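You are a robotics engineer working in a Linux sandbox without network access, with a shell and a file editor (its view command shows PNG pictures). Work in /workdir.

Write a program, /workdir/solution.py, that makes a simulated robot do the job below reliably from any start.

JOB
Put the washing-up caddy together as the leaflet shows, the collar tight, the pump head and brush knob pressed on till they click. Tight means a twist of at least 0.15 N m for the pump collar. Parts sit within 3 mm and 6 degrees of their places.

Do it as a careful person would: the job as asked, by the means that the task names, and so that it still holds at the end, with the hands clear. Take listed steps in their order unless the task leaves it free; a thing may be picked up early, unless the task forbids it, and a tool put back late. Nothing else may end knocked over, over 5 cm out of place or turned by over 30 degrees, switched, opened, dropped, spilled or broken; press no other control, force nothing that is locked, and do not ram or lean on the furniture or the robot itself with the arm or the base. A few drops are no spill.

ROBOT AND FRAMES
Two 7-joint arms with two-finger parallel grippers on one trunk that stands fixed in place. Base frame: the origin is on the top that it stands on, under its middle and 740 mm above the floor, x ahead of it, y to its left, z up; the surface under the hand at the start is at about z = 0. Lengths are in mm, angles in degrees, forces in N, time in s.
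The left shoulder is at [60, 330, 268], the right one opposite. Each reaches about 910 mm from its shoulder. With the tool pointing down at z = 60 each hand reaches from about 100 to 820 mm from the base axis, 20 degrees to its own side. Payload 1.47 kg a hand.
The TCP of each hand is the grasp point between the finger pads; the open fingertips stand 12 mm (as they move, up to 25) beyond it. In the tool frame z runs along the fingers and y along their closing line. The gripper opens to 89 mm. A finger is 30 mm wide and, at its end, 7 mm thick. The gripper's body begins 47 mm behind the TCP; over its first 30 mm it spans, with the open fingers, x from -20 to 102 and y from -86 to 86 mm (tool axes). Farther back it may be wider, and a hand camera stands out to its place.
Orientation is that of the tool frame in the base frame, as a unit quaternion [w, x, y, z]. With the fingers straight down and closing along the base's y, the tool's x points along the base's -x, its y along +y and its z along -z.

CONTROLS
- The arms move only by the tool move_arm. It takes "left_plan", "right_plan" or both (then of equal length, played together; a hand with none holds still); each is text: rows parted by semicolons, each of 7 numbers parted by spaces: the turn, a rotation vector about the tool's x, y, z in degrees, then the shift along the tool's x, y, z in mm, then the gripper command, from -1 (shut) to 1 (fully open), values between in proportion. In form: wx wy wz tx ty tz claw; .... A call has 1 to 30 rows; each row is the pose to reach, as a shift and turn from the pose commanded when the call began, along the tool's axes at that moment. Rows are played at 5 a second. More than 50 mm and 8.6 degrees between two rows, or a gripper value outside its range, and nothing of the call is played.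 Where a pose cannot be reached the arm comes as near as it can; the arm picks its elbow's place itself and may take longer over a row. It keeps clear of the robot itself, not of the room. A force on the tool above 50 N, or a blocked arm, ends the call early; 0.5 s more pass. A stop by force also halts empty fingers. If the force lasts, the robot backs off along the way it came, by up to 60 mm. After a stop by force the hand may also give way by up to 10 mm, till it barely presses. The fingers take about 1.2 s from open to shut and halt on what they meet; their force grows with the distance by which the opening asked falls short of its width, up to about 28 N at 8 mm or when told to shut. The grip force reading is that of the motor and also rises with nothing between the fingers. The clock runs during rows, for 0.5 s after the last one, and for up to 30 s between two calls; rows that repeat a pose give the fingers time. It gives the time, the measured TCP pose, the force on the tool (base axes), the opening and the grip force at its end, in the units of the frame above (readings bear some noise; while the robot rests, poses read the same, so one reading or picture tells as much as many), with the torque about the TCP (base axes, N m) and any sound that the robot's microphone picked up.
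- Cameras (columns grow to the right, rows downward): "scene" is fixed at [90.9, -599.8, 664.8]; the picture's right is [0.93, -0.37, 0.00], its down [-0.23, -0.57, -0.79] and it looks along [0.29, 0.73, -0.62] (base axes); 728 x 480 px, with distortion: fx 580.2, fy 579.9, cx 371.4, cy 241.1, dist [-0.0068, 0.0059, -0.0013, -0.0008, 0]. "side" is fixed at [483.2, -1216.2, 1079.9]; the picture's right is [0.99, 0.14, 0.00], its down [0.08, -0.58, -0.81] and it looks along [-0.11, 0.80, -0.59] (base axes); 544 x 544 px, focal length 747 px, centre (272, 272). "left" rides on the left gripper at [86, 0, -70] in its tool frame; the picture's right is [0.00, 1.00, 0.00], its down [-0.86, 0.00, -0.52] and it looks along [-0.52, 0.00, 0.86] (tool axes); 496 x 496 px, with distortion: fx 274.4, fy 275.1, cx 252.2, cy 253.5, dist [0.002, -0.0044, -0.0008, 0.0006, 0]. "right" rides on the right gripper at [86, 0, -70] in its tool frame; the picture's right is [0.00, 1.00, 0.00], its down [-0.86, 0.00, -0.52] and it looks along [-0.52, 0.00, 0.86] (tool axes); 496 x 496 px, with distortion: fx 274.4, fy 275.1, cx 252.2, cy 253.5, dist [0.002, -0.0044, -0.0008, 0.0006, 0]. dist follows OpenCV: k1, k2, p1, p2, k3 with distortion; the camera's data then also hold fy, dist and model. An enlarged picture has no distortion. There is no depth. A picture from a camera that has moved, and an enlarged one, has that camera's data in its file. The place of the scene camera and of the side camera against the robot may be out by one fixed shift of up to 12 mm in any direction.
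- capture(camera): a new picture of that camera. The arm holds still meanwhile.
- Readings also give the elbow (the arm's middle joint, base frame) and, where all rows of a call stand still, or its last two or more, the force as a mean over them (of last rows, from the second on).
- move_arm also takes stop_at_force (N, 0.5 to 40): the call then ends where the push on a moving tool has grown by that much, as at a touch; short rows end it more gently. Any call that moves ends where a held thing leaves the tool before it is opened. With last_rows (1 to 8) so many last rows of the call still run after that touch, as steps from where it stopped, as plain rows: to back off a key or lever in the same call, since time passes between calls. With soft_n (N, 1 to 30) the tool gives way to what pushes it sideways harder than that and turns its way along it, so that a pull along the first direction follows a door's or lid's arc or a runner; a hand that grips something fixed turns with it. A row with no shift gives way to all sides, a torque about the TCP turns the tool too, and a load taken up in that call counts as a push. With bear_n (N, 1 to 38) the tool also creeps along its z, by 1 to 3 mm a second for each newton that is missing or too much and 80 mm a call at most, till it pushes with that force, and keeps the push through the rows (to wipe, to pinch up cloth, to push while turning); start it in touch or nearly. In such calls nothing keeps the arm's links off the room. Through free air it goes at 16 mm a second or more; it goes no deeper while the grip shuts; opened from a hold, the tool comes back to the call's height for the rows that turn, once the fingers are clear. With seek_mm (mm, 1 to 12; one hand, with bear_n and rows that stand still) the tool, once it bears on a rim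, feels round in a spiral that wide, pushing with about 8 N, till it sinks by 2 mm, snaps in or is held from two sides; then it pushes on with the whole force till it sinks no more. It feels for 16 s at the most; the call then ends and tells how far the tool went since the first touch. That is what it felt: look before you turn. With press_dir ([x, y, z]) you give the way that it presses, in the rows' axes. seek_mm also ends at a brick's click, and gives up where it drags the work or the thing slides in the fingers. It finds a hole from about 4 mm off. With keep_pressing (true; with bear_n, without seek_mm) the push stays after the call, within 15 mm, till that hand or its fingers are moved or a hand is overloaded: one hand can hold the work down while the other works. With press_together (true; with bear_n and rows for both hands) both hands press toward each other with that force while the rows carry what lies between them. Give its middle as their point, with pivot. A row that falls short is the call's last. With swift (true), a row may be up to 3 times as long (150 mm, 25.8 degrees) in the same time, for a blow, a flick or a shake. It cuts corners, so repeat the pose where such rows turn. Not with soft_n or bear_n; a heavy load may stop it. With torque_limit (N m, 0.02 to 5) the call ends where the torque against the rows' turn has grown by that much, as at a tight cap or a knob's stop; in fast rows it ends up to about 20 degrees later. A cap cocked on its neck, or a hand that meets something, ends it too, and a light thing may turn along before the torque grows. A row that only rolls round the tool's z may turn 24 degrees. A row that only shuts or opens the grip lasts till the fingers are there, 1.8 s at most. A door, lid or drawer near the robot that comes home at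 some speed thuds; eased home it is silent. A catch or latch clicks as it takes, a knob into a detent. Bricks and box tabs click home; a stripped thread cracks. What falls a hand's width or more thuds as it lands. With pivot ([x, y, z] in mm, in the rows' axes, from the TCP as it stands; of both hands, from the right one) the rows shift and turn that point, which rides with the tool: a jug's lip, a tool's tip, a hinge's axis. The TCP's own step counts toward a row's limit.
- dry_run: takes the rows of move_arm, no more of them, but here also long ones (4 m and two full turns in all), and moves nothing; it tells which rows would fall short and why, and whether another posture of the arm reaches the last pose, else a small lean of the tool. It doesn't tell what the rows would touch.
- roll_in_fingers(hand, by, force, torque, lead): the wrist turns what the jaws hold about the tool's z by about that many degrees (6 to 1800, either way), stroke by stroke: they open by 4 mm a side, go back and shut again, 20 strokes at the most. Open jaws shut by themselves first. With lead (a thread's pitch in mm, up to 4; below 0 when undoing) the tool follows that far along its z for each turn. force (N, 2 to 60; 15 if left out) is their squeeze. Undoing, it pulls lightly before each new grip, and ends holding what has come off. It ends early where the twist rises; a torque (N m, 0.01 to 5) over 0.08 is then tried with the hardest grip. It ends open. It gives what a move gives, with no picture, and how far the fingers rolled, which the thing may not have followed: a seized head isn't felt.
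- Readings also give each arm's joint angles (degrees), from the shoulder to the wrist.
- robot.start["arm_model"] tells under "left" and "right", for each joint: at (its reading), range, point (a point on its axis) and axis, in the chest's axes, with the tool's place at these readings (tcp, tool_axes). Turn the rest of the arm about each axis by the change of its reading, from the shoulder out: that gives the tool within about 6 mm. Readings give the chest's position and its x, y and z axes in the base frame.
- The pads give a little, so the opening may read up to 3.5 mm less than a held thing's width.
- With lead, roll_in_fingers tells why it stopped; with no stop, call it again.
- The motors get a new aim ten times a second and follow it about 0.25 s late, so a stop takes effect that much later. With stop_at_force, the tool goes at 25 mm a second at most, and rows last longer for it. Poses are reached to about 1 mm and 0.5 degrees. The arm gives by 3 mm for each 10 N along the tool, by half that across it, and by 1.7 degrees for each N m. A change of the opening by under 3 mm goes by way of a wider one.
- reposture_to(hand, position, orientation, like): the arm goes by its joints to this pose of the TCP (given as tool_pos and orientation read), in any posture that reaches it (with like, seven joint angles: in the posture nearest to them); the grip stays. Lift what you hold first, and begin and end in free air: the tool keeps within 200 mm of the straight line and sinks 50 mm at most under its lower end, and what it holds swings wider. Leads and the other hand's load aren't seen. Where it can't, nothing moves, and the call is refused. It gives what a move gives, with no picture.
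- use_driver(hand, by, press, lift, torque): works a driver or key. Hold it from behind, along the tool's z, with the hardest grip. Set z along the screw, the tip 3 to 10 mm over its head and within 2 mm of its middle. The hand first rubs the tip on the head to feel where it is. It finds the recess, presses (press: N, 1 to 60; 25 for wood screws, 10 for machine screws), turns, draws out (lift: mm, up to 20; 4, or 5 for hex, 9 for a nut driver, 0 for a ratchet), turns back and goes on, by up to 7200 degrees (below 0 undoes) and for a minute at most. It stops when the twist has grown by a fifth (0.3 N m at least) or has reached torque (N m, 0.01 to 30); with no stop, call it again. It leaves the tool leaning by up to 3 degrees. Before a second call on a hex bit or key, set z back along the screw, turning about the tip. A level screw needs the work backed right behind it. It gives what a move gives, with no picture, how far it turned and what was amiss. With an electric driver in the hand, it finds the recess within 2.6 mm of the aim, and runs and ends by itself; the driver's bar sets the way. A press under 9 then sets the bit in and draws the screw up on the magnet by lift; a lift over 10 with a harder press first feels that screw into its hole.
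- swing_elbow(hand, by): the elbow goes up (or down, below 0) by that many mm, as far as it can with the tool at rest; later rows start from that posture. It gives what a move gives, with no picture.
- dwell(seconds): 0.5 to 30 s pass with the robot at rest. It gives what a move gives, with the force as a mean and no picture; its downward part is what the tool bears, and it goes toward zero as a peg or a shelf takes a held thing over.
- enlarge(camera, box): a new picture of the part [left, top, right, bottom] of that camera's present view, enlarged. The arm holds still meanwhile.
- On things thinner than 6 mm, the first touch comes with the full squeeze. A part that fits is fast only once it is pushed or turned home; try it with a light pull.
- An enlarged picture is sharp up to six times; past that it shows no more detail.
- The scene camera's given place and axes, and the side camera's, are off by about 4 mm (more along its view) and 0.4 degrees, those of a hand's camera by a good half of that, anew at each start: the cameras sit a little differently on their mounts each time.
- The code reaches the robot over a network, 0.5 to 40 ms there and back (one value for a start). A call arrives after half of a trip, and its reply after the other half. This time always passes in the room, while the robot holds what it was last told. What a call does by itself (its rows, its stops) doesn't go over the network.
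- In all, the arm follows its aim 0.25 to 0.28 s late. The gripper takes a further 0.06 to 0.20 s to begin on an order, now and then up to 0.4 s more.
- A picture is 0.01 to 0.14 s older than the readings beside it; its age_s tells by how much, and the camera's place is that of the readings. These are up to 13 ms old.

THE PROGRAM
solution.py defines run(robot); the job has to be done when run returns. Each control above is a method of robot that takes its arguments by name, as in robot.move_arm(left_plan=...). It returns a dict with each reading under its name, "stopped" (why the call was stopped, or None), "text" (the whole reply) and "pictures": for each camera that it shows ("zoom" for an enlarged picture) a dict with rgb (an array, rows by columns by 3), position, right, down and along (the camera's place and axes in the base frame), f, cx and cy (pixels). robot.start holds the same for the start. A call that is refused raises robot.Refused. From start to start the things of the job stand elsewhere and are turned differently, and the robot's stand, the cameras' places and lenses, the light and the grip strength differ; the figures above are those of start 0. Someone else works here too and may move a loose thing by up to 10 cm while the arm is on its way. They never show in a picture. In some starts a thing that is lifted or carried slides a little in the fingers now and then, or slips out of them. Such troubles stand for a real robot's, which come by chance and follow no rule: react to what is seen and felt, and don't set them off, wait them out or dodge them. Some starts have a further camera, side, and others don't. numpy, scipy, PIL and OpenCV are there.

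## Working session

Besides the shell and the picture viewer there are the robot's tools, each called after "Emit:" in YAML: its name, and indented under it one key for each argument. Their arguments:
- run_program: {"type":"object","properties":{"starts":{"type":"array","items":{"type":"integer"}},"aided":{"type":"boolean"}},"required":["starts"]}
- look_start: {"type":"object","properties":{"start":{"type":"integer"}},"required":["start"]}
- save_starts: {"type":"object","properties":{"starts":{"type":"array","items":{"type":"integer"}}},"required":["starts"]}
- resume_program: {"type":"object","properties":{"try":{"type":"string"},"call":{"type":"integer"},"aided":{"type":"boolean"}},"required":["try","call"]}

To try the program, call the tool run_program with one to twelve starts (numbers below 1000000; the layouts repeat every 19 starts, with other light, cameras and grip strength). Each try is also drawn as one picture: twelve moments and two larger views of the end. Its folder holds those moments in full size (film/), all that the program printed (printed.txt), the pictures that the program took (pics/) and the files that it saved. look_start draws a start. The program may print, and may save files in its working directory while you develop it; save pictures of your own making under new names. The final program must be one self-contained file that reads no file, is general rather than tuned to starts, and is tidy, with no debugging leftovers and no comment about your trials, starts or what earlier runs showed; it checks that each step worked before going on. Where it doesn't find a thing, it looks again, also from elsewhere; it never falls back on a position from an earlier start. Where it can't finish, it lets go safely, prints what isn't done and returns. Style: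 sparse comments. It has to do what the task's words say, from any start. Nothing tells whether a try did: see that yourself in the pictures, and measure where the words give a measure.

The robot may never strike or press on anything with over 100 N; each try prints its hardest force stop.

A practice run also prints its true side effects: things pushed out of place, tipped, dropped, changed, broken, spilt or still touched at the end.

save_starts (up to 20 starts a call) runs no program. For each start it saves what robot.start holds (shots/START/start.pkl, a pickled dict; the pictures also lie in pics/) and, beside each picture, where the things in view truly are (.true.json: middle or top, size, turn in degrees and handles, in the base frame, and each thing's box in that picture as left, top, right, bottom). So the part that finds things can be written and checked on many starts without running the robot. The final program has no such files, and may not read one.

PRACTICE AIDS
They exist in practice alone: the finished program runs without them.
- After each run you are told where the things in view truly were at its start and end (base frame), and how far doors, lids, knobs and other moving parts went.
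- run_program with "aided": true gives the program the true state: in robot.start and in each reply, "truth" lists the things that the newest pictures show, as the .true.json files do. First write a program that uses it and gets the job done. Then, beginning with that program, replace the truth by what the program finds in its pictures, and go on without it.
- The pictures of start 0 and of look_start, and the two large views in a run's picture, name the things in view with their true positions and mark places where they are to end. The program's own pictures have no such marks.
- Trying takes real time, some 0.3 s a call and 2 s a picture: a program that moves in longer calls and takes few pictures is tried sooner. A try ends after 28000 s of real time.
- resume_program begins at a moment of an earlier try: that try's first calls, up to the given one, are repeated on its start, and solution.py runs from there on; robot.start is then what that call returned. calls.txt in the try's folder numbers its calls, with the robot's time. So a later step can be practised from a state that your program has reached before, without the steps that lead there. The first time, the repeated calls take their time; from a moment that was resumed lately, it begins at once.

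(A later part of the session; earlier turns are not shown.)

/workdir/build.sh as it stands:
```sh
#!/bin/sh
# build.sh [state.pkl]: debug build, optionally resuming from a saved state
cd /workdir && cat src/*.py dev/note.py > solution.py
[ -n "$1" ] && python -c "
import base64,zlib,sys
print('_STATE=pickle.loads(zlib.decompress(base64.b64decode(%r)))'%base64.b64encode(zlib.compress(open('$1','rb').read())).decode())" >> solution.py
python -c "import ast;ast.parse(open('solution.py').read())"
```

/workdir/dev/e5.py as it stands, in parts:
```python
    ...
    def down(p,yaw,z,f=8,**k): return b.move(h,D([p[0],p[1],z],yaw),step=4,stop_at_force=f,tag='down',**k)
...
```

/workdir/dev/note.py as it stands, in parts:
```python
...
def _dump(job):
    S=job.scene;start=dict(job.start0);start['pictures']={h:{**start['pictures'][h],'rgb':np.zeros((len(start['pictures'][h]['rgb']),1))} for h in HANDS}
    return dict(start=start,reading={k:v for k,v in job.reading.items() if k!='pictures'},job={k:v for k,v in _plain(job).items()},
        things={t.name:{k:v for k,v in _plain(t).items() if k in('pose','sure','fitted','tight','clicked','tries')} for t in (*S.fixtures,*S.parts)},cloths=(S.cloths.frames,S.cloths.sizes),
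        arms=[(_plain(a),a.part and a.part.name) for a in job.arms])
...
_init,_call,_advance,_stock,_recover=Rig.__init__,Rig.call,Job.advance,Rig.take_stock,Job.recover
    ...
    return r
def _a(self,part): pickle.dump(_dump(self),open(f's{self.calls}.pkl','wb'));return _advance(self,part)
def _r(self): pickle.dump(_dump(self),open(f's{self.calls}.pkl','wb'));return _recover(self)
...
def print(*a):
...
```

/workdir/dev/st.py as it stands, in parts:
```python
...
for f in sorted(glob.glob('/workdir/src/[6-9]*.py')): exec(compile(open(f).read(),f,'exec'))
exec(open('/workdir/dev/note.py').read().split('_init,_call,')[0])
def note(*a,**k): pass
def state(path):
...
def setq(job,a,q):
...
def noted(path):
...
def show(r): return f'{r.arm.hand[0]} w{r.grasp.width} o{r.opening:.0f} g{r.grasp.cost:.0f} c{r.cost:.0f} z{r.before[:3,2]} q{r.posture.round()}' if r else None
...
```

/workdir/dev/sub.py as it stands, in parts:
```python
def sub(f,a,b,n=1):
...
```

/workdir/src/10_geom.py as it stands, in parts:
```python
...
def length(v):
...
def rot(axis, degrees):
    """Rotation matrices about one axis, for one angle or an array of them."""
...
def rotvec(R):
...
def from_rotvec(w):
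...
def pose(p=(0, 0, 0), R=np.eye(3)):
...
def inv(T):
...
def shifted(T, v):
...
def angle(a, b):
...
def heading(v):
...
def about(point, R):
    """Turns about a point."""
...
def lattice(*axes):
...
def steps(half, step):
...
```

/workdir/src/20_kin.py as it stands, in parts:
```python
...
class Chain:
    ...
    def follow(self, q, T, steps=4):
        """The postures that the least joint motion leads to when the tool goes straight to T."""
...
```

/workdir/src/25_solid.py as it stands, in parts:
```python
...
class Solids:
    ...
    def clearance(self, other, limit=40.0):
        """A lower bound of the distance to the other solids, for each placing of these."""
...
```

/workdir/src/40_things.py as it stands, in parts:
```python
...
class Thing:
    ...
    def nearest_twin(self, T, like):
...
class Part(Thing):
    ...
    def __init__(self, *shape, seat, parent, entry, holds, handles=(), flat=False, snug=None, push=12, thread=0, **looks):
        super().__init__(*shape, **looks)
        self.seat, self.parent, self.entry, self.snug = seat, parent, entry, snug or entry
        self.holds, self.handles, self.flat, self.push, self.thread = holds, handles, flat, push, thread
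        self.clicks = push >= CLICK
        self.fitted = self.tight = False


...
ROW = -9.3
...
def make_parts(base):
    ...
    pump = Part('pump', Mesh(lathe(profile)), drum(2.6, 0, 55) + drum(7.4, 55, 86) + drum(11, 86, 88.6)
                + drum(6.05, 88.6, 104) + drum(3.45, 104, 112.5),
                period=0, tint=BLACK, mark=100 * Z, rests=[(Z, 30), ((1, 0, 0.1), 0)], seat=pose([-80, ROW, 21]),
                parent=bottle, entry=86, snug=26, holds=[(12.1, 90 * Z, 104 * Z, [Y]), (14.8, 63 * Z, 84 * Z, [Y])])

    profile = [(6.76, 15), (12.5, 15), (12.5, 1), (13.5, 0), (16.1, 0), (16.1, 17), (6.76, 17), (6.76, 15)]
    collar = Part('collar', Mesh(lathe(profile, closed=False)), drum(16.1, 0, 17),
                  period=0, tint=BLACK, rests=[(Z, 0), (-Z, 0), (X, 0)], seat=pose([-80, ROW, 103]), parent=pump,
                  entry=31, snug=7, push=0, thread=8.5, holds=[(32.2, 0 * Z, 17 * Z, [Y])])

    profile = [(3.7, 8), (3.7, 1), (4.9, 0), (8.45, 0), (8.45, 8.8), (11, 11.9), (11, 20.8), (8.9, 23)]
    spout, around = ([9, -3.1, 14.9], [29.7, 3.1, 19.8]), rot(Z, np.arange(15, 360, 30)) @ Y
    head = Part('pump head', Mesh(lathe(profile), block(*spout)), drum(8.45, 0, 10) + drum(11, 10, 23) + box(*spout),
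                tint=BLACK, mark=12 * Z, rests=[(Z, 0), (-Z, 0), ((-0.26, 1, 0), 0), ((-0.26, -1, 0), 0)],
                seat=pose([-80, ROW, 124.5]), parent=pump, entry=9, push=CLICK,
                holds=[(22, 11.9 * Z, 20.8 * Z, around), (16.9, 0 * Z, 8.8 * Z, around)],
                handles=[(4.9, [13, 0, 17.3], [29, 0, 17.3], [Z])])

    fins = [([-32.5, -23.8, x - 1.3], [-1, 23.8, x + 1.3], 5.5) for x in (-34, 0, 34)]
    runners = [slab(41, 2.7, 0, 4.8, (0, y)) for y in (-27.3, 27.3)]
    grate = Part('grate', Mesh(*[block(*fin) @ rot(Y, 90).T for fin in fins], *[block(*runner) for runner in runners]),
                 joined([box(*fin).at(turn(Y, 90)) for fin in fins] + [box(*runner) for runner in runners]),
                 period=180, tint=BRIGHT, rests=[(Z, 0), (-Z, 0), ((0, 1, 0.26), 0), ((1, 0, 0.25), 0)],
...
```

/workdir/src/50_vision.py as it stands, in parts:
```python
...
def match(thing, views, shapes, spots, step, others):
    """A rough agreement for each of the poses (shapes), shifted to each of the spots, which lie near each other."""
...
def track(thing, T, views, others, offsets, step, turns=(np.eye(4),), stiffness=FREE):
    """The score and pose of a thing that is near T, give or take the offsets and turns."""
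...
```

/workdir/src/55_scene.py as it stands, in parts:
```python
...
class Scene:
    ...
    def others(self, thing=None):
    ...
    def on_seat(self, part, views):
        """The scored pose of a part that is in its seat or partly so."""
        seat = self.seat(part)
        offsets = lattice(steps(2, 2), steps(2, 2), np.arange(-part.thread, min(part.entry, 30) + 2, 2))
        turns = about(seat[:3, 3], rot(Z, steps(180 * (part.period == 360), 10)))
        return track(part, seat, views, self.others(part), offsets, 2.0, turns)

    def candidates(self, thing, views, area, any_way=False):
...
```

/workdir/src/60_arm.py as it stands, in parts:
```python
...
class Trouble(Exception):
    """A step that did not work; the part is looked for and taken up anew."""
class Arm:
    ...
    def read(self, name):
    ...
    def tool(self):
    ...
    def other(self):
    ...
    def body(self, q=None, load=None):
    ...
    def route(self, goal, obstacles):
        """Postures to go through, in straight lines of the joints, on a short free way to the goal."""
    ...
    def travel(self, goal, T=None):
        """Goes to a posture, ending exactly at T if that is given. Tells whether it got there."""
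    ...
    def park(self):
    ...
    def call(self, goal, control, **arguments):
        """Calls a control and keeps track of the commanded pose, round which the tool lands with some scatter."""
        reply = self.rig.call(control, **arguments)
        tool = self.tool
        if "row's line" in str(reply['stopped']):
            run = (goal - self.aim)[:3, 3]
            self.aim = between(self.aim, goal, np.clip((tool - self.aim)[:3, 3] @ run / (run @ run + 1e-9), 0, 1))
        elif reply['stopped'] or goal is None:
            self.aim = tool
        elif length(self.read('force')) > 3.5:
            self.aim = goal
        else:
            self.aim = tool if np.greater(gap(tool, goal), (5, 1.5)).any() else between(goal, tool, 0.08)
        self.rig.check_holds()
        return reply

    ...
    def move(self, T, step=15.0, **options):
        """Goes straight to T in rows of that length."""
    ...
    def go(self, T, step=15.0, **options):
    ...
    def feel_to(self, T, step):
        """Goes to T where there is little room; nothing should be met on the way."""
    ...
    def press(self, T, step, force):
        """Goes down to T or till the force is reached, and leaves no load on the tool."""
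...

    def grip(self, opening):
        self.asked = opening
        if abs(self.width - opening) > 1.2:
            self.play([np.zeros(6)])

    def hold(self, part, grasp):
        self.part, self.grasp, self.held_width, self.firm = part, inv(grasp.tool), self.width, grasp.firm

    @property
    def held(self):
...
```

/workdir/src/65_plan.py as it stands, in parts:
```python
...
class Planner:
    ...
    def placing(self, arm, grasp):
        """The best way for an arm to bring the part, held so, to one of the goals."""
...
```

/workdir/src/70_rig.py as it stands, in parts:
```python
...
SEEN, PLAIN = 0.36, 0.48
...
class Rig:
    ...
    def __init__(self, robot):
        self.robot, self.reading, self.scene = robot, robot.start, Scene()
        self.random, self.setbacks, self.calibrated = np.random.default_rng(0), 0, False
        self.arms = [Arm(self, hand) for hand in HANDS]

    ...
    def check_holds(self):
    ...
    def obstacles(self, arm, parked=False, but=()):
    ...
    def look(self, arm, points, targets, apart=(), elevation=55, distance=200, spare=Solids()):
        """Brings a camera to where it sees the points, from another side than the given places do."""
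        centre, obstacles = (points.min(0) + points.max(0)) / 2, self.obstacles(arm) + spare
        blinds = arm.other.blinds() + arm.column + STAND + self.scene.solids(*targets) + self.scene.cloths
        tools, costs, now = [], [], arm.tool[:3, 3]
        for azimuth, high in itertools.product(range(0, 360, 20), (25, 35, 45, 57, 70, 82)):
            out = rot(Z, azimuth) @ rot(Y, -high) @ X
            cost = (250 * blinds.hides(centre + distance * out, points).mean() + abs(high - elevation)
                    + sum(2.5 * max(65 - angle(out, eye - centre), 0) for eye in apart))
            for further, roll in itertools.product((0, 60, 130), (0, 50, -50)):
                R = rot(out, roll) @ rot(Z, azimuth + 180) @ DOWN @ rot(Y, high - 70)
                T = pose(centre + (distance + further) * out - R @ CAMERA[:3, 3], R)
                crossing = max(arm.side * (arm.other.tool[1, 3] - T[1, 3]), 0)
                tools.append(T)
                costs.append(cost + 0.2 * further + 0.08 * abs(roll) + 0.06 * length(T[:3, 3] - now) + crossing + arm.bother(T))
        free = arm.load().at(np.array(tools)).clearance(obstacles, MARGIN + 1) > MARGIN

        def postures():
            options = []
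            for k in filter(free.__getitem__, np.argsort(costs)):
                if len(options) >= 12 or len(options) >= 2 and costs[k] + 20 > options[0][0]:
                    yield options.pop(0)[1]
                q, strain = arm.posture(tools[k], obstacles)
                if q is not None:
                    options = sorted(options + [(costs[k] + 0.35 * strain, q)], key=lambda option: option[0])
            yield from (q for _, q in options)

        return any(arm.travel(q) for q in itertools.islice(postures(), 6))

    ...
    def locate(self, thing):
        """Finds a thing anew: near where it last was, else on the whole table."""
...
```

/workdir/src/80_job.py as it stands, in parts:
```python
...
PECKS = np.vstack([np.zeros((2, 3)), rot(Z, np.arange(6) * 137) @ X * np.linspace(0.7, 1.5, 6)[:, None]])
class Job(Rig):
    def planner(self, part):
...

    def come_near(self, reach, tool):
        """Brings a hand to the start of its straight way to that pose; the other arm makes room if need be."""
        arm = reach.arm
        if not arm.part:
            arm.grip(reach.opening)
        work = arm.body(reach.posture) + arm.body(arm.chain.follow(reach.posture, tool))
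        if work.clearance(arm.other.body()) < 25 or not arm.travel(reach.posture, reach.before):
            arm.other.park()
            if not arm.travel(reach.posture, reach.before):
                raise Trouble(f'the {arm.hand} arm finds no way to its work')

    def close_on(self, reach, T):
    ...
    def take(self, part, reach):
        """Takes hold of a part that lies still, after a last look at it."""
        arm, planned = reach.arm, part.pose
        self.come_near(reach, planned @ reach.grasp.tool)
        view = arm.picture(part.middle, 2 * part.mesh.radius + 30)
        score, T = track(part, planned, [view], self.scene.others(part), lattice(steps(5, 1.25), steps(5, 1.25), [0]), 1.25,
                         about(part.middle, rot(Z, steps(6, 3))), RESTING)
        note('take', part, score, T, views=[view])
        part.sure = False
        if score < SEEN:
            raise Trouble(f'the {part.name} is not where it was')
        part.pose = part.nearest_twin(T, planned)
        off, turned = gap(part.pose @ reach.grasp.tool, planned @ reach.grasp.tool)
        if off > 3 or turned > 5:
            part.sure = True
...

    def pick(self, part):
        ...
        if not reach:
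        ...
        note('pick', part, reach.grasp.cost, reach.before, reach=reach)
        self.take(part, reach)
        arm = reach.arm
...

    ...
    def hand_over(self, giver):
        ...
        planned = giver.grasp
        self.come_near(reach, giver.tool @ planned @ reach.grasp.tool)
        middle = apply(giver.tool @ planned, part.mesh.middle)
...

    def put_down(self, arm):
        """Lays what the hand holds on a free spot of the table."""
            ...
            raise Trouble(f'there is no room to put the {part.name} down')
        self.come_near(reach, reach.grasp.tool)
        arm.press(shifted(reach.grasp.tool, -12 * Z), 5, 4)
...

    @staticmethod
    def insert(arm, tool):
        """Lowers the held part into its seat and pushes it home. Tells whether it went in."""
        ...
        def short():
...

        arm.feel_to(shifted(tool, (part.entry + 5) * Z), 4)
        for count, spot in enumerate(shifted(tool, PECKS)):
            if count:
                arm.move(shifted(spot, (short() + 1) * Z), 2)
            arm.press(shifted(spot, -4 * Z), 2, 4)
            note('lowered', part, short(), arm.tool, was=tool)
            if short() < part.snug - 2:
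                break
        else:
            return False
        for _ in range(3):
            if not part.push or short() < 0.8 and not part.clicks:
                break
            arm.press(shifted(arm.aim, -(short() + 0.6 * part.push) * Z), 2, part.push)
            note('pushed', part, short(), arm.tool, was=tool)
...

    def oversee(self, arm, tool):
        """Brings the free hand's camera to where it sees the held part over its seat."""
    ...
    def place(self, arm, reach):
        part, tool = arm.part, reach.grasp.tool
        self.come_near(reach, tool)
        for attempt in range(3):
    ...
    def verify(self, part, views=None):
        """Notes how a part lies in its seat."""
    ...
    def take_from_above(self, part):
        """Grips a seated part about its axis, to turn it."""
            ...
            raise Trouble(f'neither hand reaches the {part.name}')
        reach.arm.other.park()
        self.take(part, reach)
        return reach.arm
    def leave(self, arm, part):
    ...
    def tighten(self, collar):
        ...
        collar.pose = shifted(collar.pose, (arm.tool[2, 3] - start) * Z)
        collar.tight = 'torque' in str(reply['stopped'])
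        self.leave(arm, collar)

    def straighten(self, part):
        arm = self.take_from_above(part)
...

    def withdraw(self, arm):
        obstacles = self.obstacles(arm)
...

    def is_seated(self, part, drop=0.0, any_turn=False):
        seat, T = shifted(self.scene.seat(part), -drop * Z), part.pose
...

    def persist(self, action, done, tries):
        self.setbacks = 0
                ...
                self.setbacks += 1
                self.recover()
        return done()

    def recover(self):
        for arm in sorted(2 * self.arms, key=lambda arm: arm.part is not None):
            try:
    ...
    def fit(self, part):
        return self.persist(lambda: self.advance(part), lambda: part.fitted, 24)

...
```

```bash
cd /workdir && cat runs/027_start10/notes.txt | cut -c1-200 | sed -n '45,140p'; cat runs/027_start2/printed.txt | tail -30 | cut -c1-300; ls runs/027_start2 | head -80 | tr '\n' ' '
```

```text
#43 c163 656s take grate 0.70 [ 252.  -148.5   24. ] z[  0   0 100] x92
#44 c173 688s parent base 0.63 d[0.2 0.  0. ] r[0. 0. 0.]
#45 c173 688s in hand grate 0.67 d[-0.2  0.3 -0.5] r[ 0.5 -0.   0. ]
#46 c175 696s lowered grate -0.42 d[ 0.3 -0.2 -0.4] r[-0.1 -0.   0.1] 
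#47 c179 703s verify grate 0.68 d[ 0.1 -0.7 -1.1] r[-0.5 -0.   0. ]
#48 c179 703s pick brush head 0.00 [335.6 -80.8 133.6] z[   0    0 -100] x28 right w47 tilt0 c9
#49 c183 709s take brush head 0.51 [335.9 -81.   24. ] z[  0   0 100] x-2
#50 c200 778s parent base 0.63 d[ 0.4  0.2 -0. ] r[-0. -0.  0.]
#51 c200 778s in hand brush head 0.59 d[-0.1 -0.4 -0.2] r[-0.4  0.6  0. ]
#52 c202 785s lowered brush head 0.56 d[-0.5  0.1  0.6] r[-0.2 -0.  -0. ] 
#53 c206 792s verify brush head 0.68 d[-0.4 -0.1  0.2] r[-0.3  0.5 -0. ]
#54 c206 792s pick knob 0.00 [ 341.6 -161.8  130.8] z[   0    0 -100] x28 right w36 tilt0 c7
#55 c210 798s take knob 0.52 [ 341.5 -160.9   24. ] z[  0   0 100] x-3
#56 c220 822s parent brush head 0.67 d[0.4 0.  0. ] r[ 0. -0.  0.]
#57 c220 823s in hand knob 0.51 d[ 0.6 -0.5 -0.3] r[-0.9 -0.2  0. ]
#58 c222 830s lowered knob 0.80 d[-0.1  0.4  0.8] r[-0.3 -0.1 -0. ] heard: snap
#59 c223 835s pushed knob -0.30 d[ 0.7  1.2 -0.3] r[-0.1 -0.2 -0. ] 
#60 c227 841s verify knob 0.59 d[-0.3  0.8  0.2] r[-0. -0. -0.]
#61 c227 841s pick rail 0.00 [ 402.9 -116.2  214.4] z[   0    0 -100] x94 right w6 tilt0 c8
#62 c231 849s take rail 0.63 [ 403.7 -115.9    4. ] z[  0   0 100] x4
>> Trying again: the left arm finds no way back
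>> Trying again: the left arm finds no way back
#63 c251 1089s parent base 0.74 d[ 0.1 -0.1  0. ] r[-0.  0. -0.]
#64 c251 1089s in hand rail 0.63 d[-0.1  0.6 -0.4] r[ 0.5 -0.4 -0.1]
#65 c253 1098s lowered rail 0.21 d[-0.6  0.1  0.2] r[-0.1 -0.1  0.3] 
#66 c257 1104s verify rail 0.69 d[ 3.9 -0.4  1.5] r[-1.3 -2.1  0.1]
#67 c257 1104s pick rail 0.00 [196.7  94.1 224.7] z[   4   -2 -100] x-3 right w6 tilt0 c11
#68 c260 1108s take rail 0.65 [204.3  89.   14.5] z[ -4   2 100] x-93
#69 c269 1126s parent base 0.75 d[-0.3  0.1 -0. ] r[-0. -0. -0.]
#70 c269 1127s in hand rail 0.64 d[ 0.2  0.5 -0.3] r[ 0.4 -1.2 -0.1]
#71 c271 1130s lowered rail 27.05 d[ 0.   0.6 27. ] r[ 0.1 -0.3 -0.1] 
#72 c273 1133s lowered rail 27.25 d[ 0.9  0.1 27.2] r[-0.2 -0.1 -0.1] 
#73 c275 1136s lowered rail 26.95 d[ 1.1  1.  26.9] r[-0.2 -0.1 -0.1] 
#74 c277 1139s lowered rail 27.15 d[ 0.   0.6 27.1] r[-0.4  0.1 -0.1] 
#75 c279 1142s lowered rail 26.75 d[ 0.3 -0.5 26.7] r[-0.1 -0.1 -0.1] 
#76 c281 1150s lowered rail 4.25 d[1.  0.8 4.2] r[ 0.2 -0.1 -0.1] 
#77 c282 1154s pushed rail 2.75 d[-0.5  1.9  2.7] r[ 0.1  0.5 -0.1] 
#78 c283 1157s pushed rail 2.85 d[-0.3  2.5  2.8] r[0.5 0.5 0. ] 
#79 c284 1161s pushed rail 2.75 d[-0.1  1.8  2.7] r[ 0.2  0.4 -0.1] 
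#80 c287 1167s parent base 0.72 d[ 0.1 -0.1 -0. ] r[-0. -0. -0.]
#81 c287 1168s in hand rail 0.67 d[ 1.8 -0.6  0.2] r[-0.3 -1.1 -0. ]
#82 c289 1177s lowered rail 3.45 d[0.  1.3 3.5] r[ 0.2 -0.   0. ] 
#83 c290 1181s pushed rail 1.65 d[-2.3  1.9  1.7] r[ 0.4 -0.2  0. ] 
#84 c291 1184s pushed rail 1.45 d[-2.4  4.8  1.5] r[ 0.8 -0.4 -0.1] 
#85 c295 1190s verify rail 0.66 d[-2.3 -0.2  1.6] r[-2.2 -0.6  0. ]
#86 c295 1190s pick rail 0.00 [195.9  97.5 224.8] z[   1   -4 -100] x177 right w6 tilt0 c11
#87 c307 1219s take rail 0.76 [192.4  84.5  14.6] z[ -1   4 100] x-93
>> Trying again: the rail lies differently
#88 c307 1219s pick rail 0.00 [190.2  92.6 224.8] z[   1   -4 -100] x-3 right w6 tilt0 c12
#89 c310 1224s take rail 0.63 [197.3  89.4  14.6] z[ -1   4 100] x-93
>> Trying again: the rail lies differently
#90 c310 1225s pick rail 0.00 [195.2  97.4 221.8] z[   1   -4 -100] x-3 right w6 tilt0 c15
#91 c313 1227s take rail 0.62 [203.4  89.   14.6] z[ -1   4 100] x-93
>> Trying again: the rail lies differently
#92 c313 1227s pick rail 0.60 [201.4  96.8 217.8] z[   1   -4 -100] x-3 right w6 tilt0 c13
#93 c316 1230s take rail 0.62 [203.1  89.1  14.6] z[ -1   4 100] x-93
#94 c330 1263s parent base 0.76 d[-0.  0. -0.] r[-0. -0.  0.]
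#95 c330 1263s in hand rail 0.57 d[-1.2  0.9 -0.4] r[ 0.7  0.6 -0. ]
#96 c332 1270s lowered rail 1.13 d[0.3 0.5 1.1] r[-0.  -0.   0.2] 
#97 c333 1274s pushed rail 0.53 d[0.6 1.5 0.5] r[ 0.2 -0.   0.2] 
#98 c337 1279s verify rail 0.61 d[ 0.5 -0.4  2.9] r[-1.1  0.2  0.2]
#99 c337 1279s pick rail 0.00 [201.3  93.5 223.2] z[   0   -2 -100] x-3 right w6 tilt0 c12
#100 c340 1283s take rail 0.62 [203.   89.3  15.9] z[  0   2 100] x-93
#101 c349 1299s parent base 0.72 d[ 0. -0.  0.] r[-0.  0. -0.]
#102 c349 1299s in hand rail 0.66 d[-3.3  0.6 -2.5] r[ 0.3 -1.  -0.2]
#103 c355 1308s parent base 0.72 d[ 0.1 -0.1 -0. ] r[-0. -0.  0.]
#104 c355 1308s in hand rail 0.69 d[ 2.3 -0.1  0.3] r[-0.  -1.1  0.1]
#105 c357 1315s lowered rail 2.00 d[ 0.2 -0.3  2. ] r[ 0.   0.2 -0. ] 
#106 c358 1318s pushed rail 0.70 d[-1.2  1.4  0.7] r[ 0.5 -0.1  0.1] 
#107 c362 1325s verify rail 0.70 d[ 3.4 -0.1  0. ] r[ 0.  -2.8  0.1]
#108 c362 1325s pick rail 0.00 [193.5  89.4 223.2] z[   5    0 -100] x177 right w6 tilt0 c10
#109 c373 1350s take rail 0.75 [201.7  84.4  13. ] z[ -5   0 100] x-93
>> Trying again: the rail lies differently
#110 c373 1350s pick rail 0.00 [191.4  84.3 223.2] z[   5    0 -100] x-3 right w6 tilt0 c16
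#111 c377 1355s take rail 0.65 [204.3  89.3  13. ] z[ -5   0 100] x-93
>> Trying again: the rail lies differently
#112 c377 1355s pick rail 0.60 [194.3  89.4 216.2] z[   5    0 -100] x-3 right w6 tilt0 c10
#113 c380 1358s take rail 0.61 [206.3  89.3  13. ] z[ -5   0 100] x-93
#114 c393 1390s parent base 0.74 d[-0.3 -0.1 -0. ] r[-0. -0.  0.]
#115 c393 1390s in hand rail 0.59 d[ 1.5 -0.3 -1.2] r[ 0.2 -0.6 -0.1]
#116 c395 1393s lowered rail 24.27 d[ 0.4  0.2 24.3] r[0.2 0.1 0.1] 
#117 c397 1395s lowered rail 23.97 d[ 0.2  0.2 24. ] r[ 0.2 -0.   0.1] 
#118 c399 1398s lowered rail 23.77 d[ 1.5  0.2 23.8] r[ 0.2 -0.   0.1] 
#119 c401 1401s lowered rail 23.57 d[-0.7  1.7 23.6] r[ 0.2 -0.   0.1] 
#120 c403 1403s lowered rail 23.57 d[-0.  -1.  23.6] r[ 0.2 -0.   0.1] 
#121 c405 1406s lowered rail 23.47 d[ 0.1  0.7 23.5] r[ 0.2 -0.   0.1] 
#122 c407 1408s lowered rail 23.47 d[-1.7  0.1 23.5] r[0.2 0.1 0.1] 
#123 c409 1411s lowered rail 23.07 d[ 0.7 -0.1 23.1] r[ 0.2 -0.   0.1] 
#124 c412 1414s parent base 0.75 d[ 0.2  0.1 -0. ] r[-0. -0. -0.]
#125 c412 1414s in hand rail 0.65 d[-3.9 -3.3  1.8] r[-1.8  1.8  0.1]
#126 c414 1420s lowered rail 0.35 d[-0.8 -0.1  0.4] r[-0.  -0.1 -0.1] 
#127 c418 1424s verify rail 0.67 d[3.4 0.2 1.8] r[ 1.6 -1.7 -0.1]
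#128 c418 1425s pick rail 0.00 [197.6  84.3 222. ] z[   3    3 -100] x-4 left w6 tilt0 c19
#129 c424 1432s take rail 0.61 [203.8  90.   14.8] z[ -3  -3 100] x-93
#130 c437 1452s parent base 0.74 d[ 0.2 -0.1 -0. ] r[ 0. -0. -0.]
#131 c437 1452s in hand rail 0.69 d[-4.3 -0.9 -2.5] r[-0.   1.7  0.4]
Trying again: the pump is not where it was
Trying again: the pump is not where it was
Trying again: the pump is not where it was
Trying again: the pump is not where it was
Trying again: the pump is not where it was
Trying again: the pump is not where it was
Trying again: the pump is not where it was
Trying again: the pump is not where it was
Trying again: the pump is not where it was
Trying again: the pump is not where it was
Trying again: the pump is not where it was
Trying again: the pump is not where it was
Trying again: there is no room to put the pump head down
Trying again: there is no room to put the pump head down
Not done: pump head, grate, brush head, knob, rail
calls.txt film film.png n14.pkl n15.pkl n16.pkl n19.pkl n2.pkl n21.pkl n22.pkl n23.pkl n25.pkl n27.pkl n29.pkl n30.pkl n31.pkl n33.pkl n34.pkl n37.pkl n39.pkl n40.pkl n41.pkl n50.pkl n52.pkl n53.pkl n55.pkl n56.pkl n58.pkl n59.pkl n61.pkl n62.pkl n64.pkl n65.pkl n67.pkl n68.pkl n70.pkl n71.pkl n73.pkl n74.pkl n76.pkl n77.pkl n79.pkl n80.pkl n82.pkl n83.pkl notes.txt pics printed.txt s102.pkl s110.pkl s125.pkl s141.pkl s159.pkl s167.pkl s194.pkl s195.pkl s207.pkl s212.pkl s213.pkl s227.pkl s232.pkl s233.pkl s249.pkl s254.pkl s255.pkl s270.pkl s275.pkl s276.pkl s291.pkl s296.pkl s297.pkl s310.pkl s315.pkl s316.pkl s331.pkl s337.pkl s338.pkl s354.pkl s360.pkl s361.pkl 
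```

```bash
cd /workdir && ls runs/027_start10/s2[2-5]*.pkl; grep -E "^c(23[1-9]|24[0-9]|25[01]) " runs/027_start10/trace.txt | cut -c1-200; cat dev/t18.py; cat dev/sub.py; cat dev/env.py
```

```text
runs/027_start10/s227.pkl
runs/027_start10/s235.pkl
runs/027_start10/s239.pkl
runs/027_start10/s244.pkl
runs/027_start10/s257.pkl
c231 enlarge camera=right box=[125  78 380 334]
c232 move_arm  | r [403.3, -116.0, 176.2] w20.0 F[-0.6, -0.5, -0.3]
c233 move_arm stop_at_force=5 | r [403.6, -115.5, 143.8] w20.0 F[-0.1, 1.2, -0.5]
c234 move_arm  | r [403.3, -115.7, 144.8] w6.3 F[0.7, 0.2, 0.0]
c235 move_arm  | r [403.8, -116.1, 184.9] w6.3 F[-0.2, -0.5, -0.1]
c236 reposture_to hand=right like=[  27.   -5.   44.  126.    4.   58. -108.] | r [201.4, 89.3, 199.2] w6.3 F[-0.4, -0.2, -1.1]
c237 move_arm stop_at_force=5 | r [200.6, 88.5, 189.4] w6.3 F[0.0, -0.7, -0.7]
c238 reposture_to hand=right like=[ -2. -18.  21. 124.   1.  73. -10.] | r [429.4, -202.3, 287.0] w6.3 F[0.1, -1.0, -0.6]
c239 reposture_to hand=right like=[-33. -31.  -0. 121.  -0.  91.  87.] | r [319.9, -500.2, 380.3] w6.3 F[0.7, 0.7, -0.9]
c240 reposture_to hand=right like=[ -3. -18.  22. 123.   2.  74. -11.] | r [428.5, -201.1, 293.4] w6.3 F[0.5, 0.2, -0.4]
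c241 reposture_to hand=right like=[  27.   -5.   44.  126.    4.   58. -108.] | r [200.0, 89.8, 198.9] w6.3 F[-0.8, 0.4, -0.7]
c242 move_arm stop_at_force=5 | r [200.5, 90.1, 189.1] w6.3 F[-0.1, 0.5, -1.0]
c243 reposture_to hand=right like=[ -2. -17.  21. 124.   1.  73. -10.] | r [430.2, -202.1, 287.3] w6.3 F[-0.9, 0.1, -0.6]
c244 reposture_to hand=right like=[-33. -31.  -0. 121.  -0.  91.  87.] | r [319.8, -499.9, 380.5] w6.3 F[0.8, 0.4, -0.2]
c245 reposture_to hand=right like=[ -3. -18.  22. 123.   2.  74.  79.] | r [428.7, -201.9, 293.7] w6.3 F[-0.2, -0.2, -0.5]
c246 reposture_to hand=right like=[ 27.  -5.  44. 126.   4.  58.  72.] | r [200.4, 89.1, 199.9] w6.3 F[-1.1, 0.0, -0.4]
c247 move_arm stop_at_force=5 | r [200.6, 90.7, 189.6] w6.3 F[-0.6, -0.1, -0.8]
c248 reposture_to hand=left like=[100. -28.  40. 150. -20.  90.  18.] | l [12.4, 134.1, 209.0] w88.9 F[0.0, 0.3, 0.4]
c249 reposture_to hand=left like=[104. -39.   7. 162. -30.  72. -58.] | l [97.1, 92.1, 182.1] w88.9 F[-0.2, 0.5, 0.4]
c250 enlarge camera=right box=[109  73 396 360]
c251 enlarge camera=left box=[125  93 374 342]
exec(open('/workdir/dev/st.py').read())
job=state('/workdir/runs/024_start3/s293.pkl');S=job.scene
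a=job.arms[1];h=a.other;part=a.part
print('leaflet',S.leaflet.pose[:3,3],'base',S.base.pose[:3,3],heading(S.base.pose[:3,0]))
print(a.joints,a.tool.round(2))
O=job.obstacles(a);print('clear',a.clearance(a.joints,O))
r=job.planner(part).placing(a,a.held);print(show(r));tool=r.grasp.tool
seat=S.seat(part)
points = np.vstack([outer_points(part, shifted(seat, lift * Z)) for lift in (part.entry, part.entry + HOVER)])
points = points[points[:, 2] < seat[2, 3] + part.entry + HOVER + 25]
work = (tool, backed(tool, STANDOFF), shifted(a.tool, 60 * Z))
spare = joined(a.body(a.chain.follow(a.joints, T)) for T in work).grown(8)
op=h.posture
def P(T,*k,**kk):
    r=op(T,*k,**kk);print('  posture',T[:3,3].round(),T[:3,2].round(1),None if r[0] is None else r[0].round(),r[1]);return r
h.posture=P
def tr(q,T=None):
    w=h.route(q,job.obstacles(h));print('route',q.round(),None if w is None else len(w));return w is not None
h.travel=tr
t0=time.time();print(job.look(h, points, [part.parent], [apply(a.tool, CAMERA[:3, 3])], elevation=33, spare=spare),time.time()-t0)
job=state('/workdir/runs/024_start3/s307.pkl');S=job.scene;a=job.arms[1]
r=job.planner(a.part).placing(a,a.held);print(show(r),a.joints,a.refused)
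print(a.route(r.posture,job.obstacles(a)))
def sub(f,a,b,n=1):
    s=open(f).read();assert s.count(a)>=1,(f,a);open(f,'w').write(s.replace(a,b) if n==0 else s.replace(a,b,n))
import sys,json,glob,pickle,time,os
sys.path.insert(0,'/workdir')
for f in sorted(glob.glob('/workdir/src/[1-5]*.py')): exec(compile(open(f).read(),f,'exec'))
from mont import mont
exec(open('/workdir/dev/truths.py').read().split("if __name__")[0])
np.set_printoptions(precision=2,suppress=True,linewidth=170)
NAMES={'base':'caddy base','leaflet':'leaflet','pump packing':'pump packing','rail packing':'rail packing','bottle':'square soap bottle','pump':'soap pump','collar':'pump collar','pump head':'pump head','grate':'sponge grate','brush head':'brush head','knob':'brush knob','rail':'cloth rail'}
class FakeArm:
    def __init__(s): s.mount=np.eye(4);s.offset=np.eye(4);s.table_colour=None
def survey(n):
    LOG,start=pickle.load(open(f'/workdir/runs/016_start{n}/log.pkl','rb'))
    arms={h:FakeArm() for h in HANDS}
    V=[View(l['pic'],arms[l['hand']],joined((drum(64,0,14)+drum(50,0,300)).at(pose([60,y,0])) for y in(330,-330))) for l in LOG]
    for h,a in arms.items(): a.table_colour=np.median(np.concatenate([v.colours()[::8,::8].reshape(-1,3) for v in V if v.arm is a]),0)
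    return V
def draw(v,thing,T,im=None,col=(255,0,255),others=(),sc=1):
    if im is None: im=cv2.resize(v.rgb,None,fx=sc,fy=sc,interpolation=cv2.INTER_CUBIC)
    P,D=v.contour(thing,T,int(500),others)
    for x,y in (v.project(apply(T,P))[0]+0.5)*sc-0.5: cv2.circle(im,(int(x*16),int(y*16)),7,col,-1,cv2.LINE_AA,4)
    return im
```

```bash
cd /workdir && cat > dev/t21.py <<'EOF'
exec(open('/workdir/dev/st.py').read())
job=state('/workdir/runs/027_start10/s235.pkl');S=job.scene
a=job.arms[1];h=a.other;part=a.part
print('leaflet',S.leaflet.pose[:3,3],'base',S.base.pose[:3,3],heading(S.base.pose[:3,0]))
print('helper',h.joints,h.tool[:3,3],h.home)
r=job.planner(part).placing(a,a.held);print(show(r));tool=r.grasp.tool
setq(job,a,np.array([27,-5,44,126,4,58,-108.]))
print('clear helper',h.clearance(h.joints,job.obstacles(h)), h.body().clearance(a.body()))
work = a.body(r.posture) + a.body(a.chain.follow(r.posture, tool));print('work',work.clearance(h.body()))
t0=time.time();print(h.route(h.home,job.obstacles(h)),time.time()-t0)
EOF
python dev/t21.py; grep -E "^c(21[0-9]|22[0-9]) " runs/027_start10/trace.txt | grep left | cut -c1-200
```

```text
leaflet [585.6 153.4   0. ] base [232.6 125.5  -0. ] 176.60977916488275
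helper [ 98.8 -24.5  41.3 152.3 -20.6  86.5  21.3] [ 12.5 134.4 183.5] [-32.7 -31.2  -0.3 120.6  -0.2  90.6  87. ]
r w6.3 o16 g0 c9 z[ 0. -0. -1.] q[  27.   -5.   44.  126.    4.   58. -108.]
clear helper 27.915851580469337 40.0
work 40.0
None 7.132574796676636
c218 reposture_to hand=left like=[100. -24.  40. 152. -21.  87.  22.] | l [12.4, 134.3, 183.3] w88.9 F[0.6, -1.0, 0.4]
c220 enlarge camera=left box=[211 151 302 242]
c227 enlarge camera=left box=[220 145 309 234]
```

```bash
cd /workdir && cat > dev/p1.py <<'EOF'
exec(open('/workdir/dev/sub.py').read())
J='/workdir/src/80_job.py'
sub(J,'''        """Brings a hand to the start of its straight way to that pose; the other arm makes room if need be."""
        arm = reach.arm
        if not arm.part:
            arm.grip(reach.opening)
        work = arm.body(reach.posture) + arm.body(arm.chain.follow(reach.posture, tool))
        if work.clearance(arm.other.body()) < 25 or not arm.travel(reach.posture, reach.before):
            arm.other.park()
            if not arm.travel(reach.posture, reach.before):
                raise Trouble(f'the {arm.hand} arm finds no way to its work')
''','''        """Brings a hand to the start of its straight way in."""
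        arm = reach.arm
        arm.other.park()
        if not arm.part:
            arm.grip(reach.opening)
        if not arm.travel(reach.posture, reach.before):
            raise Trouble(f'the {arm.hand} arm finds no way to its work')
''')
sub(J,'def come_near(self, reach, tool):','def come_near(self, reach):')
sub(J,'    def come_near','    @staticmethod\n    def come_near'); sub(J,'def come_near(self, reach)','def come_near(reach)')
sub(J,'self.come_near(reach, planned @ reach.grasp.tool)','self.come_near(reach)')
sub(J,'self.come_near(reach, giver.tool @ planned @ reach.grasp.tool)','self.come_near(reach)')
sub(J,'self.come_near(reach, reach.grasp.tool)','self.come_near(reach)')
sub(J,'self.come_near(reach, tool)','self.come_near(reach)')
sub(J,'        reach.arm.other.park()\n        self.take(part, reach)','        self.take(part, reach)')
sub(J,'''        if score < SEEN:
            scene.base.sure = False
            raise Trouble(f'the {parent.name} is not where it was')
''','''        self.doubts = 0 if score > SEEN else self.doubts + 1
        if self.doubts:
            if self.doubts % 2 or parent is scene.base:
                scene.base.sure = False
            else:
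                self.verify(parent)
            raise Trouble(f'the {parent.name} is not where it was')
''')
a=open(J).read()
i,j=a.index("        arm.feel_to(shifted(tool, (part.entry + 5) * Z), 4)"),a.index("    def oversee")
a=a[:i]+'''        arm.feel_to(shifted(tool, (part.entry + 5) * Z), 4)
        for count, spot in enumerate(shifted(tool, PECKS)):
            if count:
                arm.move(shifted(spot, (short() + 1) * Z), 2)
            arm.press(shifted(spot, -4 * Z), 2, 4)
            note('lowered', part, short(), arm.tool, was=tool)
            if not part.fast if part.clicks else part.push and 1 < short() < part.snug - 2:
                arm.push(short(), part.push)
                note('pushed', part, short(), arm.tool, was=tool)
            if part.fast or short() < part.snug / 2:
                return True
        return False

'''+a[j:]
i,j=a.index("    def straighten"),a.index("    def withdraw")
a=a[:i]+'''    def press_home(self, part):
        """Turns a part that is on its stem the right way, and presses it down."""
        arm = self.take_from_above(part)
        _, over, _, askew = self.misfit(part)
        if abs(askew) > 2:
            change = about(part.pose[:3, 3], rot(Z, np.clip(-askew, -60, 60)))
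            arm.move(change @ arm.aim, 6, torque_limit=0.3)
            note('turned', part, askew, arm.tool, text=str(self.reading['stopped']) + str(arm.read('torque')))
        if over > 1 or not part.fast:
            arm.push(over, 30)
            note('pushed', part, over, arm.tool)
        part.fast = True
        self.leave(arm, part)

'''+a[j:]
i,j=a.index("    def is_seated"),a.index("    def persist")
a=a[:i]+'''    def misfit(self, part):
        """How far a part is beside and over its place, how far it leans, and how far it is turned."""
        seat = self.scene.seat(part)
        T = part.nearest_twin(part.pose, seat)
        off = inv(seat) @ T
        return length(off[:2, 3]), off[2, 3] + part.thread, angle(off[:3, 2], Z), heading(off[:3, 0])

    def carry(self, arm):
        reach = arm.firm and self.planner(arm.part).placing(arm, arm.held)
        if reach:
            self.place(arm, reach)
        elif not self.hand_over(arm):
            self.withdraw(arm.other)
            self.put_down(arm)

    def settle(self, part):
        """Does what a part still needs that no hand holds."""
        beside, over, lean, askew = self.misfit(part)
        on = beside < 5 and lean < 6 and -3 < over < 2.4 + part.thread + part.clicks * part.entry
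        if on and part.thread and not (part.fast and over < 2.4):
            self.tighten(part)
        elif on and part.clicks and not (part.fast and over < 1.8 and abs(askew) < 4):
            self.press_home(part)
        elif on and abs(askew) < 5:
            self.scene.fit(part)
        else:
            self.pick(part)

    def advance(self):
        """Does the next thing that brings the first unfitted part toward its seat."""
        scene = self.scene
        part = next(part for part in scene.parts if not part.fitted)
        holder = next((arm for arm in self.arms if arm.part), None)
        held = holder and holder.part
        missing = [thing for thing in (scene.base, *scene.parts) if not thing.sure and thing is not held]
        if missing:
            self.locate(missing[0])
        elif part is held:
            self.carry(holder)
        elif held and self.misfit(part)[0] > 5:
            self.put_down(holder)
        else:
            self.settle(part)

'''+a[j:]
open(J,'w').write(a)
sub(J,'self.persist(lambda: self.advance(part), lambda','self.persist(self.advance, lambda')
sub(J,"collar.tight = 'torque'","collar.fast = 'torque'")
sub(J,'''        self.recover()
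        for arm in self.arms:
            self.persist(lambda: self.put_down''','''        self.recover()
        for thing in (*self.scene.fixtures, *self.scene.parts):
            thing.sure = thing.pose is not None and all(arm.part is not thing for arm in self.arms)
        for arm in self.arms:
            self.persist(lambda: self.put_down''')
sub(J,"        if off > 3 or turned > 5:","        if off > 3 + min(self.setbacks, 3) or turned > 5:")
A='/workdir/src/60_arm.py'
sub(A,'''    def grip(self, opening):''','''    def push(self, way, force):
        """Pushes down what has about that far to go."""
        self.press(shifted(self.aim, -(way + 0.6 * force) * Z), 2, force)

    def grip(self, opening):''')
sub(A,'''        self.rig.check_holds()
''','''        if self.part and self.part.clicks and 'snap' in reply['text']:
            self.part.fast = True
        self.rig.check_holds()
''')
sub(A,'''self.width, grasp.firm
''','''self.width, grasp.firm
        part.fast = False
''')
T='/workdir/src/40_things.py'
sub(T,'self.fitted = self.tight = False','self.fitted = self.fast = False')
sub(T,'seat=pose([-80, ROW, 124.5]), parent=pump, entry=9','seat=pose([-80, ROW, 125.2]), parent=pump, entry=9')
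S='/workdir/src/55_scene.py'
sub(S,'''        offsets = lattice(steps(2, 2), steps(2, 2), np.arange(-part.thread, min(part.entry, 30) + 2, 2))
        turns = about(seat[:3, 3], rot(Z, steps(180 * (part.period == 360), 10)))
        return track(part, seat, views, self.others(part), offsets, 2.0, turns)
''','''        offsets = lattice(steps(2, 2), steps(2, 2), steps(4, 2))
        turns = about(seat[:3, 3], rot(Z, steps(180 * (part.period == 360), 10)))
        return max((track(part, shifted(seat, lift * Z), views, self.others(part), offsets, 2.0, turns)
                    for lift in np.arange(-part.thread, min(part.entry, 30) + 4, 8.5)), key=lambda fit: fit[0])
''')
R='/workdir/src/70_rig.py'
sub(R,'''        tools, costs, now = [], [], arm.tool[:3, 3]
''','''        tools, costs, now = [], [], arm.tool[:3, 3]
        _, spread, axes = np.linalg.svd((points - points.mean(0))[:, :2], full_matrices=False)
        edge_on = axes[0] * (spread[1] < 0.1 * spread[0])
''')
sub(R,'''abs(high - elevation)
''','''abs(high - elevation) + 120 * abs(out[:2] @ edge_on)
''')
sub(R,'''self.random, self.setbacks, self.calibrated = np.random.default_rng(0), 0, False''','''self.random, self.calibrated = np.random.default_rng(0), False
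        self.setbacks = self.doubts = 0''')
N='/workdir/dev/note.py'
sub(N,"'tight','clicked'","'fast','clicked'")
sub(N,"def _a(self,part): pickle.dump(_dump(self),open(f's{self.calls}.pkl','wb'));return _advance(self,part)","def _a(self): pickle.dump(_dump(self),open(f's{self.calls}.pkl','wb'));return _advance(self)")
EOF
python dev/p1.py && ./build.sh && cat > dev/t22.py <<'EOF'
exec(open('/workdir/dev/st.py').read())
import re
for run in sorted(glob.glob('/workdir/runs/027_*')):
    for l in open(run+'/notes.txt'):
        m=re.match(r'#(\d+) c\d+ \d+s verify',l)
        if not m: continue
        V,th,d,S=noted(f'{run}/n{m[1]}.pkl')
        t0=time.time();s,T=S.on_seat(th,V);seat=S.seat(th);T=th.nearest_twin(T,seat)
        print(run[-8:],m[1],th.name,'old %.2f new %.2f'%(d['score'],s),(T-seat)[:3,3],rotvec(T[:3,:3]@seat[:3,:3].T),'%.1fs'%(time.time()-t0))
EOF
python dev/t22.py
```

```text
7_start0 20 bottle old 0.74 new 0.74 [-0.1  0.9  0.3] [ 0.  -0.1 -1. ] 0.3s
7_start0 26 pump old 0.72 new 0.72 [ 0.2 -0.   0.4] [-0.1  0.2  0. ] 0.3s
7_start0 32 collar old 0.78 new 0.78 [-0.2 -0.3  0.2] [-0.1 -0.1  0. ] 0.4s
7_start0 36 collar old 0.15 new 0.76 [ 0.1 -1.1 -7.6] [ 0.5 -1.  -0. ] 0.4s
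7_start0 63 pump head old 0.68 new 0.68 [-0.7 -0.1  0.4] [0.7 1.1 0.8] 0.8s
7_start0 78 grate old 0.58 new 0.58 [ 0.5 -0.6 -0.1] [-0.  -0.2 -0. ] 0.3s
7_start0 84 brush head old 0.64 new 0.64 [-0.6 -0.3  0.5] [ 0.  -0.2 -0. ] 0.2s
7_start0 91 knob old 0.64 new 0.64 [-0.3  0.4  0.4] [ 0.  -0.4 -0. ] 0.2s
7_start0 97 rail old 0.72 new 0.72 [ 0.1 -0.3 -0.8] [-0.   0.1  0. ] 0.4s
7_start0 98 pump head old 0.67 new 0.67 [-0.4 -0.8  0.5] [0.6 1.  0.9] 0.9s
7_start0 99 knob old 0.54 new 0.54 [0.  0.3 0.6] [0. 0. 0.] 0.2s
7_start1 18 bottle old 0.75 new 0.75 [ 0.3 -0.6  0.2] [ 0.   0.1 -0.2] 0.3s
7_start1 24 pump old 0.67 new 0.67 [ 0.5  0.5 -0.5] [ 0.2 -0.3 -0. ] 0.4s
7_start1 30 collar old 0.74 new 0.74 [ 0.8 -0.2 -0.8] [-0.1  0.   0. ] 0.4s
7_start1 34 collar old 0.11 new 0.77 [ 0.1  0.  -7.8] [-0.   0.3  0. ] 0.4s
7_start1 43 pump head old 0.67 new 0.67 [-0.8  0.6  0.2] [ 0.  -0.1  0.7] 0.8s
7_start1 49 grate old 0.69 new 0.69 [-0.4 -1.2 -1. ] [-1.  -0.2 -0.1] 0.2s
7_start1 55 brush head old 0.62 new 0.62 [-0.3 -1.2  0.3] [-0.1 -0.2  0. ] 0.2s
7_start1 62 knob old 0.53 new 0.53 [0.2 0.  0.3] [ 0.1  0.1 -0. ] 0.2s
7_start1 68 rail old 0.69 new 0.69 [ 0.8 -0.5 -0.8] [-1.3 -0.3 -0.2] 0.3s
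7_start1 69 pump head old 0.62 new 0.62 [-0.5  0.9 -0. ] [0.4 0.4 0.8] 0.8s
7_start1 70 knob old 0.57 new 0.57 [ 0.4 -0.  -0. ] [-0.8  0.6  0. ] 0.2s
_start10 18 bottle old 0.71 new 0.71 [0.3 0.6 0.1] [-0.2 -0.2  1.5] 0.3s
_start10 24 pump old 0.72 new 0.72 [-0.4  0.4 -1. ] [-0.2  0.4 -0. ] 0.3s
_start10 30 collar old 0.74 new 0.74 [-0.2 -0.1 -0.4] [-0.2 -0.1 -0. ] 0.4s
_start10 34 collar old 0.76 new 0.77 [-1.5 -0.5 -8. ] [-0.2  0.5 -0. ] 0.4s
_start10 41 pump head old 0.64 new 0.64 [-0.7  0.6 -0.2] [ 0.2  1.1 -0.6] 0.8s
_start10 47 grate old 0.68 new 0.68 [ 0.1 -0.7 -1.1] [-0.5 -0.   0. ] 0.3s
_start10 53 brush head old 0.68 new 0.68 [-0.4 -0.1  0.2] [-0.3  0.5 -0. ] 0.2s
_start10 60 knob old 0.59 new 0.59 [-0.3  0.8  0.2] [-0. -0. -0.] 0.2s
_start10 66 rail old 0.69 new 0.69 [ 3.4 -0.4  1.3] [-1.3 -1.9  0.1] 0.3s
_start10 85 rail old 0.66 new 0.36 [-3.7  1.   1.6] [ 0.3 -0.2  0.1] 0.3s
_start10 98 rail old 0.61 new 0.61 [ 0.5 -0.4  2.9] [-1.1  0.2  0.2] 0.3s
_start10 107 rail old 0.70 new 0.70 [ 3.4 -0.1  0. ] [ 0.  -2.8  0.1] 0.3s
_start10 127 rail old 0.67 new 0.44 [ 0.8 -1.  26.5] [-0.3  1.1  0.2] 0.3s
_start10 133 rail old 0.74 new 0.74 [-0.6 -0.5 -0.5] [-0.2  0.1 -0.3] 0.3s
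_start10 134 pump head old 0.69 new 0.69 [-1.7  0.7  0.2] [ 1.   1.7 -0.5] 0.8s
_start10 135 knob old 0.55 new 0.55 [-0.3  0.4  0.3] [-1.4  0.5 -0. ] 0.2s
7_start2 19 bottle old 0.79 new 0.79 [-0.4 -0.1  0. ] [-0.1  0.4  0.1] 0.3s
7_start2 25 pump old 0.70 new 0.70 [-0.4  1.4 -0.6] [ 0.2  0.2 -0. ] 0.3s
7_start2 33 collar old 0.74 new 0.74 [-0.7 -0.9 -0.7] [-0.1  3.2 -0. ] 0.4s
7_start2 37 collar old 0.76 new 0.75 [ 0.1 -1.4 -7.8] [ 0.  -0.1  0. ] 0.4s
```

```bash
cd /workdir && cat > dev/p2.py <<'EOF'
exec(open('/workdir/dev/sub.py').read())
J='/workdir/src/80_job.py'
sub(J,'''            if not part.fast if part.clicks else part.push and 1 < short() < part.snug - 2:
''','''            stuck = not part.fast if part.clicks else 1 < short() < part.snug - 2
            if stuck and part.push:
''')
a=open(J).read()
i,j=a.index("    def settle"),a.index("    def advance")
a=a[:i]+'''    def need(self, part):
        """The step that a part needs next if no hand holds it."""
        beside, over, lean, askew = self.misfit(part)
        on = beside < 5 and lean < 6 and -3 < over < 2.4 + part.thread + part.clicks * part.entry
        if on and part.thread and not (part.fast and over < 2.4):
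            return self.tighten
        if on and part.clicks and not (part.fast and over < 1.8 and abs(askew) < 4):
            return self.press_home
        return self.scene.fit if on and abs(askew) < 5 else self.pick

'''+a[j:]
open(J,'w').write(a)
sub(J,'''        elif held and self.misfit(part)[0] > 5:
            self.put_down(holder)
        else:
            self.settle(part)
''','''        elif held and self.need(part) != scene.fit:
            self.put_down(holder)
        else:
            self.need(part)(part)
''')
S='/workdir/src/55_scene.py'
sub(S,'''        turns = about(seat[:3, 3], rot(Z, steps(180 * (part.period == 360), 10)))
''','''        leans = from_rotvec(lattice(steps(2, 2), steps(2, 2), [0]))
        turns = about(seat[:3, 3], rot(Z, steps(180, 10)) if part.period == 360 else leans)
''')
sub('/workdir/src/40_things.py','thread=8.5','thread=8')
EOF
python dev/p2.py && ./build.sh && python dev/t22.py | grep -E "rail|collar|pump old"
```

```text
7_start0 26 pump old 0.72 new 0.72 [ 0.2 -0.   0.4] [-0.1  0.2  0. ] 0.9s
7_start0 32 collar old 0.78 new 0.78 [-0.2 -0.3  0.2] [-0.1 -0.1 -0. ] 0.7s
7_start0 36 collar old 0.15 new 0.78 [ 0.1 -1.2 -7.6] [ 0.3 -1.  -0. ] 0.7s
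7_start0 97 rail old 0.72 new 0.72 [ 0.1 -0.3 -0.8] [-0.   0.1  0. ] 1.0s
7_start1 24 pump old 0.67 new 0.67 [ 0.5  0.5 -0.5] [ 0.2 -0.3 -0. ] 1.0s
7_start1 30 collar old 0.74 new 0.74 [ 0.8 -0.2 -0.8] [-0.1  0.   0. ] 1.0s
7_start1 34 collar old 0.11 new 0.78 [-0.3  0.1 -7.8] [ 0.   0.8 -0. ] 0.9s
7_start1 68 rail old 0.69 new 0.69 [ 0.8 -0.5 -0.8] [-1.3 -0.3 -0.2] 0.9s
_start10 24 pump old 0.72 new 0.72 [-0.4  0.4 -1. ] [-0.2  0.4 -0. ] 0.9s
_start10 30 collar old 0.74 new 0.77 [-0.2 -0.1 -0.4] [-0.2 -0.1 -0. ] 0.8s
_start10 34 collar old 0.76 new 0.77 [-1.5 -0.5 -8. ] [-0.2  0.5 -0. ] 0.7s
_start10 66 rail old 0.69 new 0.70 [ 0.7 -0.5 -0.1] [-1.3 -0.3  0.1] 0.9s
_start10 85 rail old 0.66 new 0.69 [-1.1 -0.3 -2.2] [-2.2 -0.4 -0. ] 0.9s
_start10 98 rail old 0.61 new 0.61 [ 0.3 -0.6 -4.9] [-1.2  0.1  0.2] 1.0s
_start10 107 rail old 0.70 new 0.70 [ 3.  -0.1 -0.3] [ 0.  -2.7  0.1] 1.0s
_start10 127 rail old 0.67 new 0.67 [-0.5  0.4  0.2] [ 1.7  0.6 -0.1] 1.0s
_start10 133 rail old 0.74 new 0.74 [-0.6 -0.5 -0.5] [-0.2  0.1 -0.3] 1.0s
7_start2 25 pump old 0.70 new 0.70 [-0.4  1.4 -0.6] [ 0.2  0.2 -0. ] 1.0s
7_start2 33 collar old 0.74 new 0.75 [-0.6 -0.9 -0.7] [-0.   2.9 -0. ] 0.8s
7_start2 37 collar old 0.76 new 0.77 [ 0.  -1.4 -7.8] [ 0.1 -0.   0. ] 1.0s
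```

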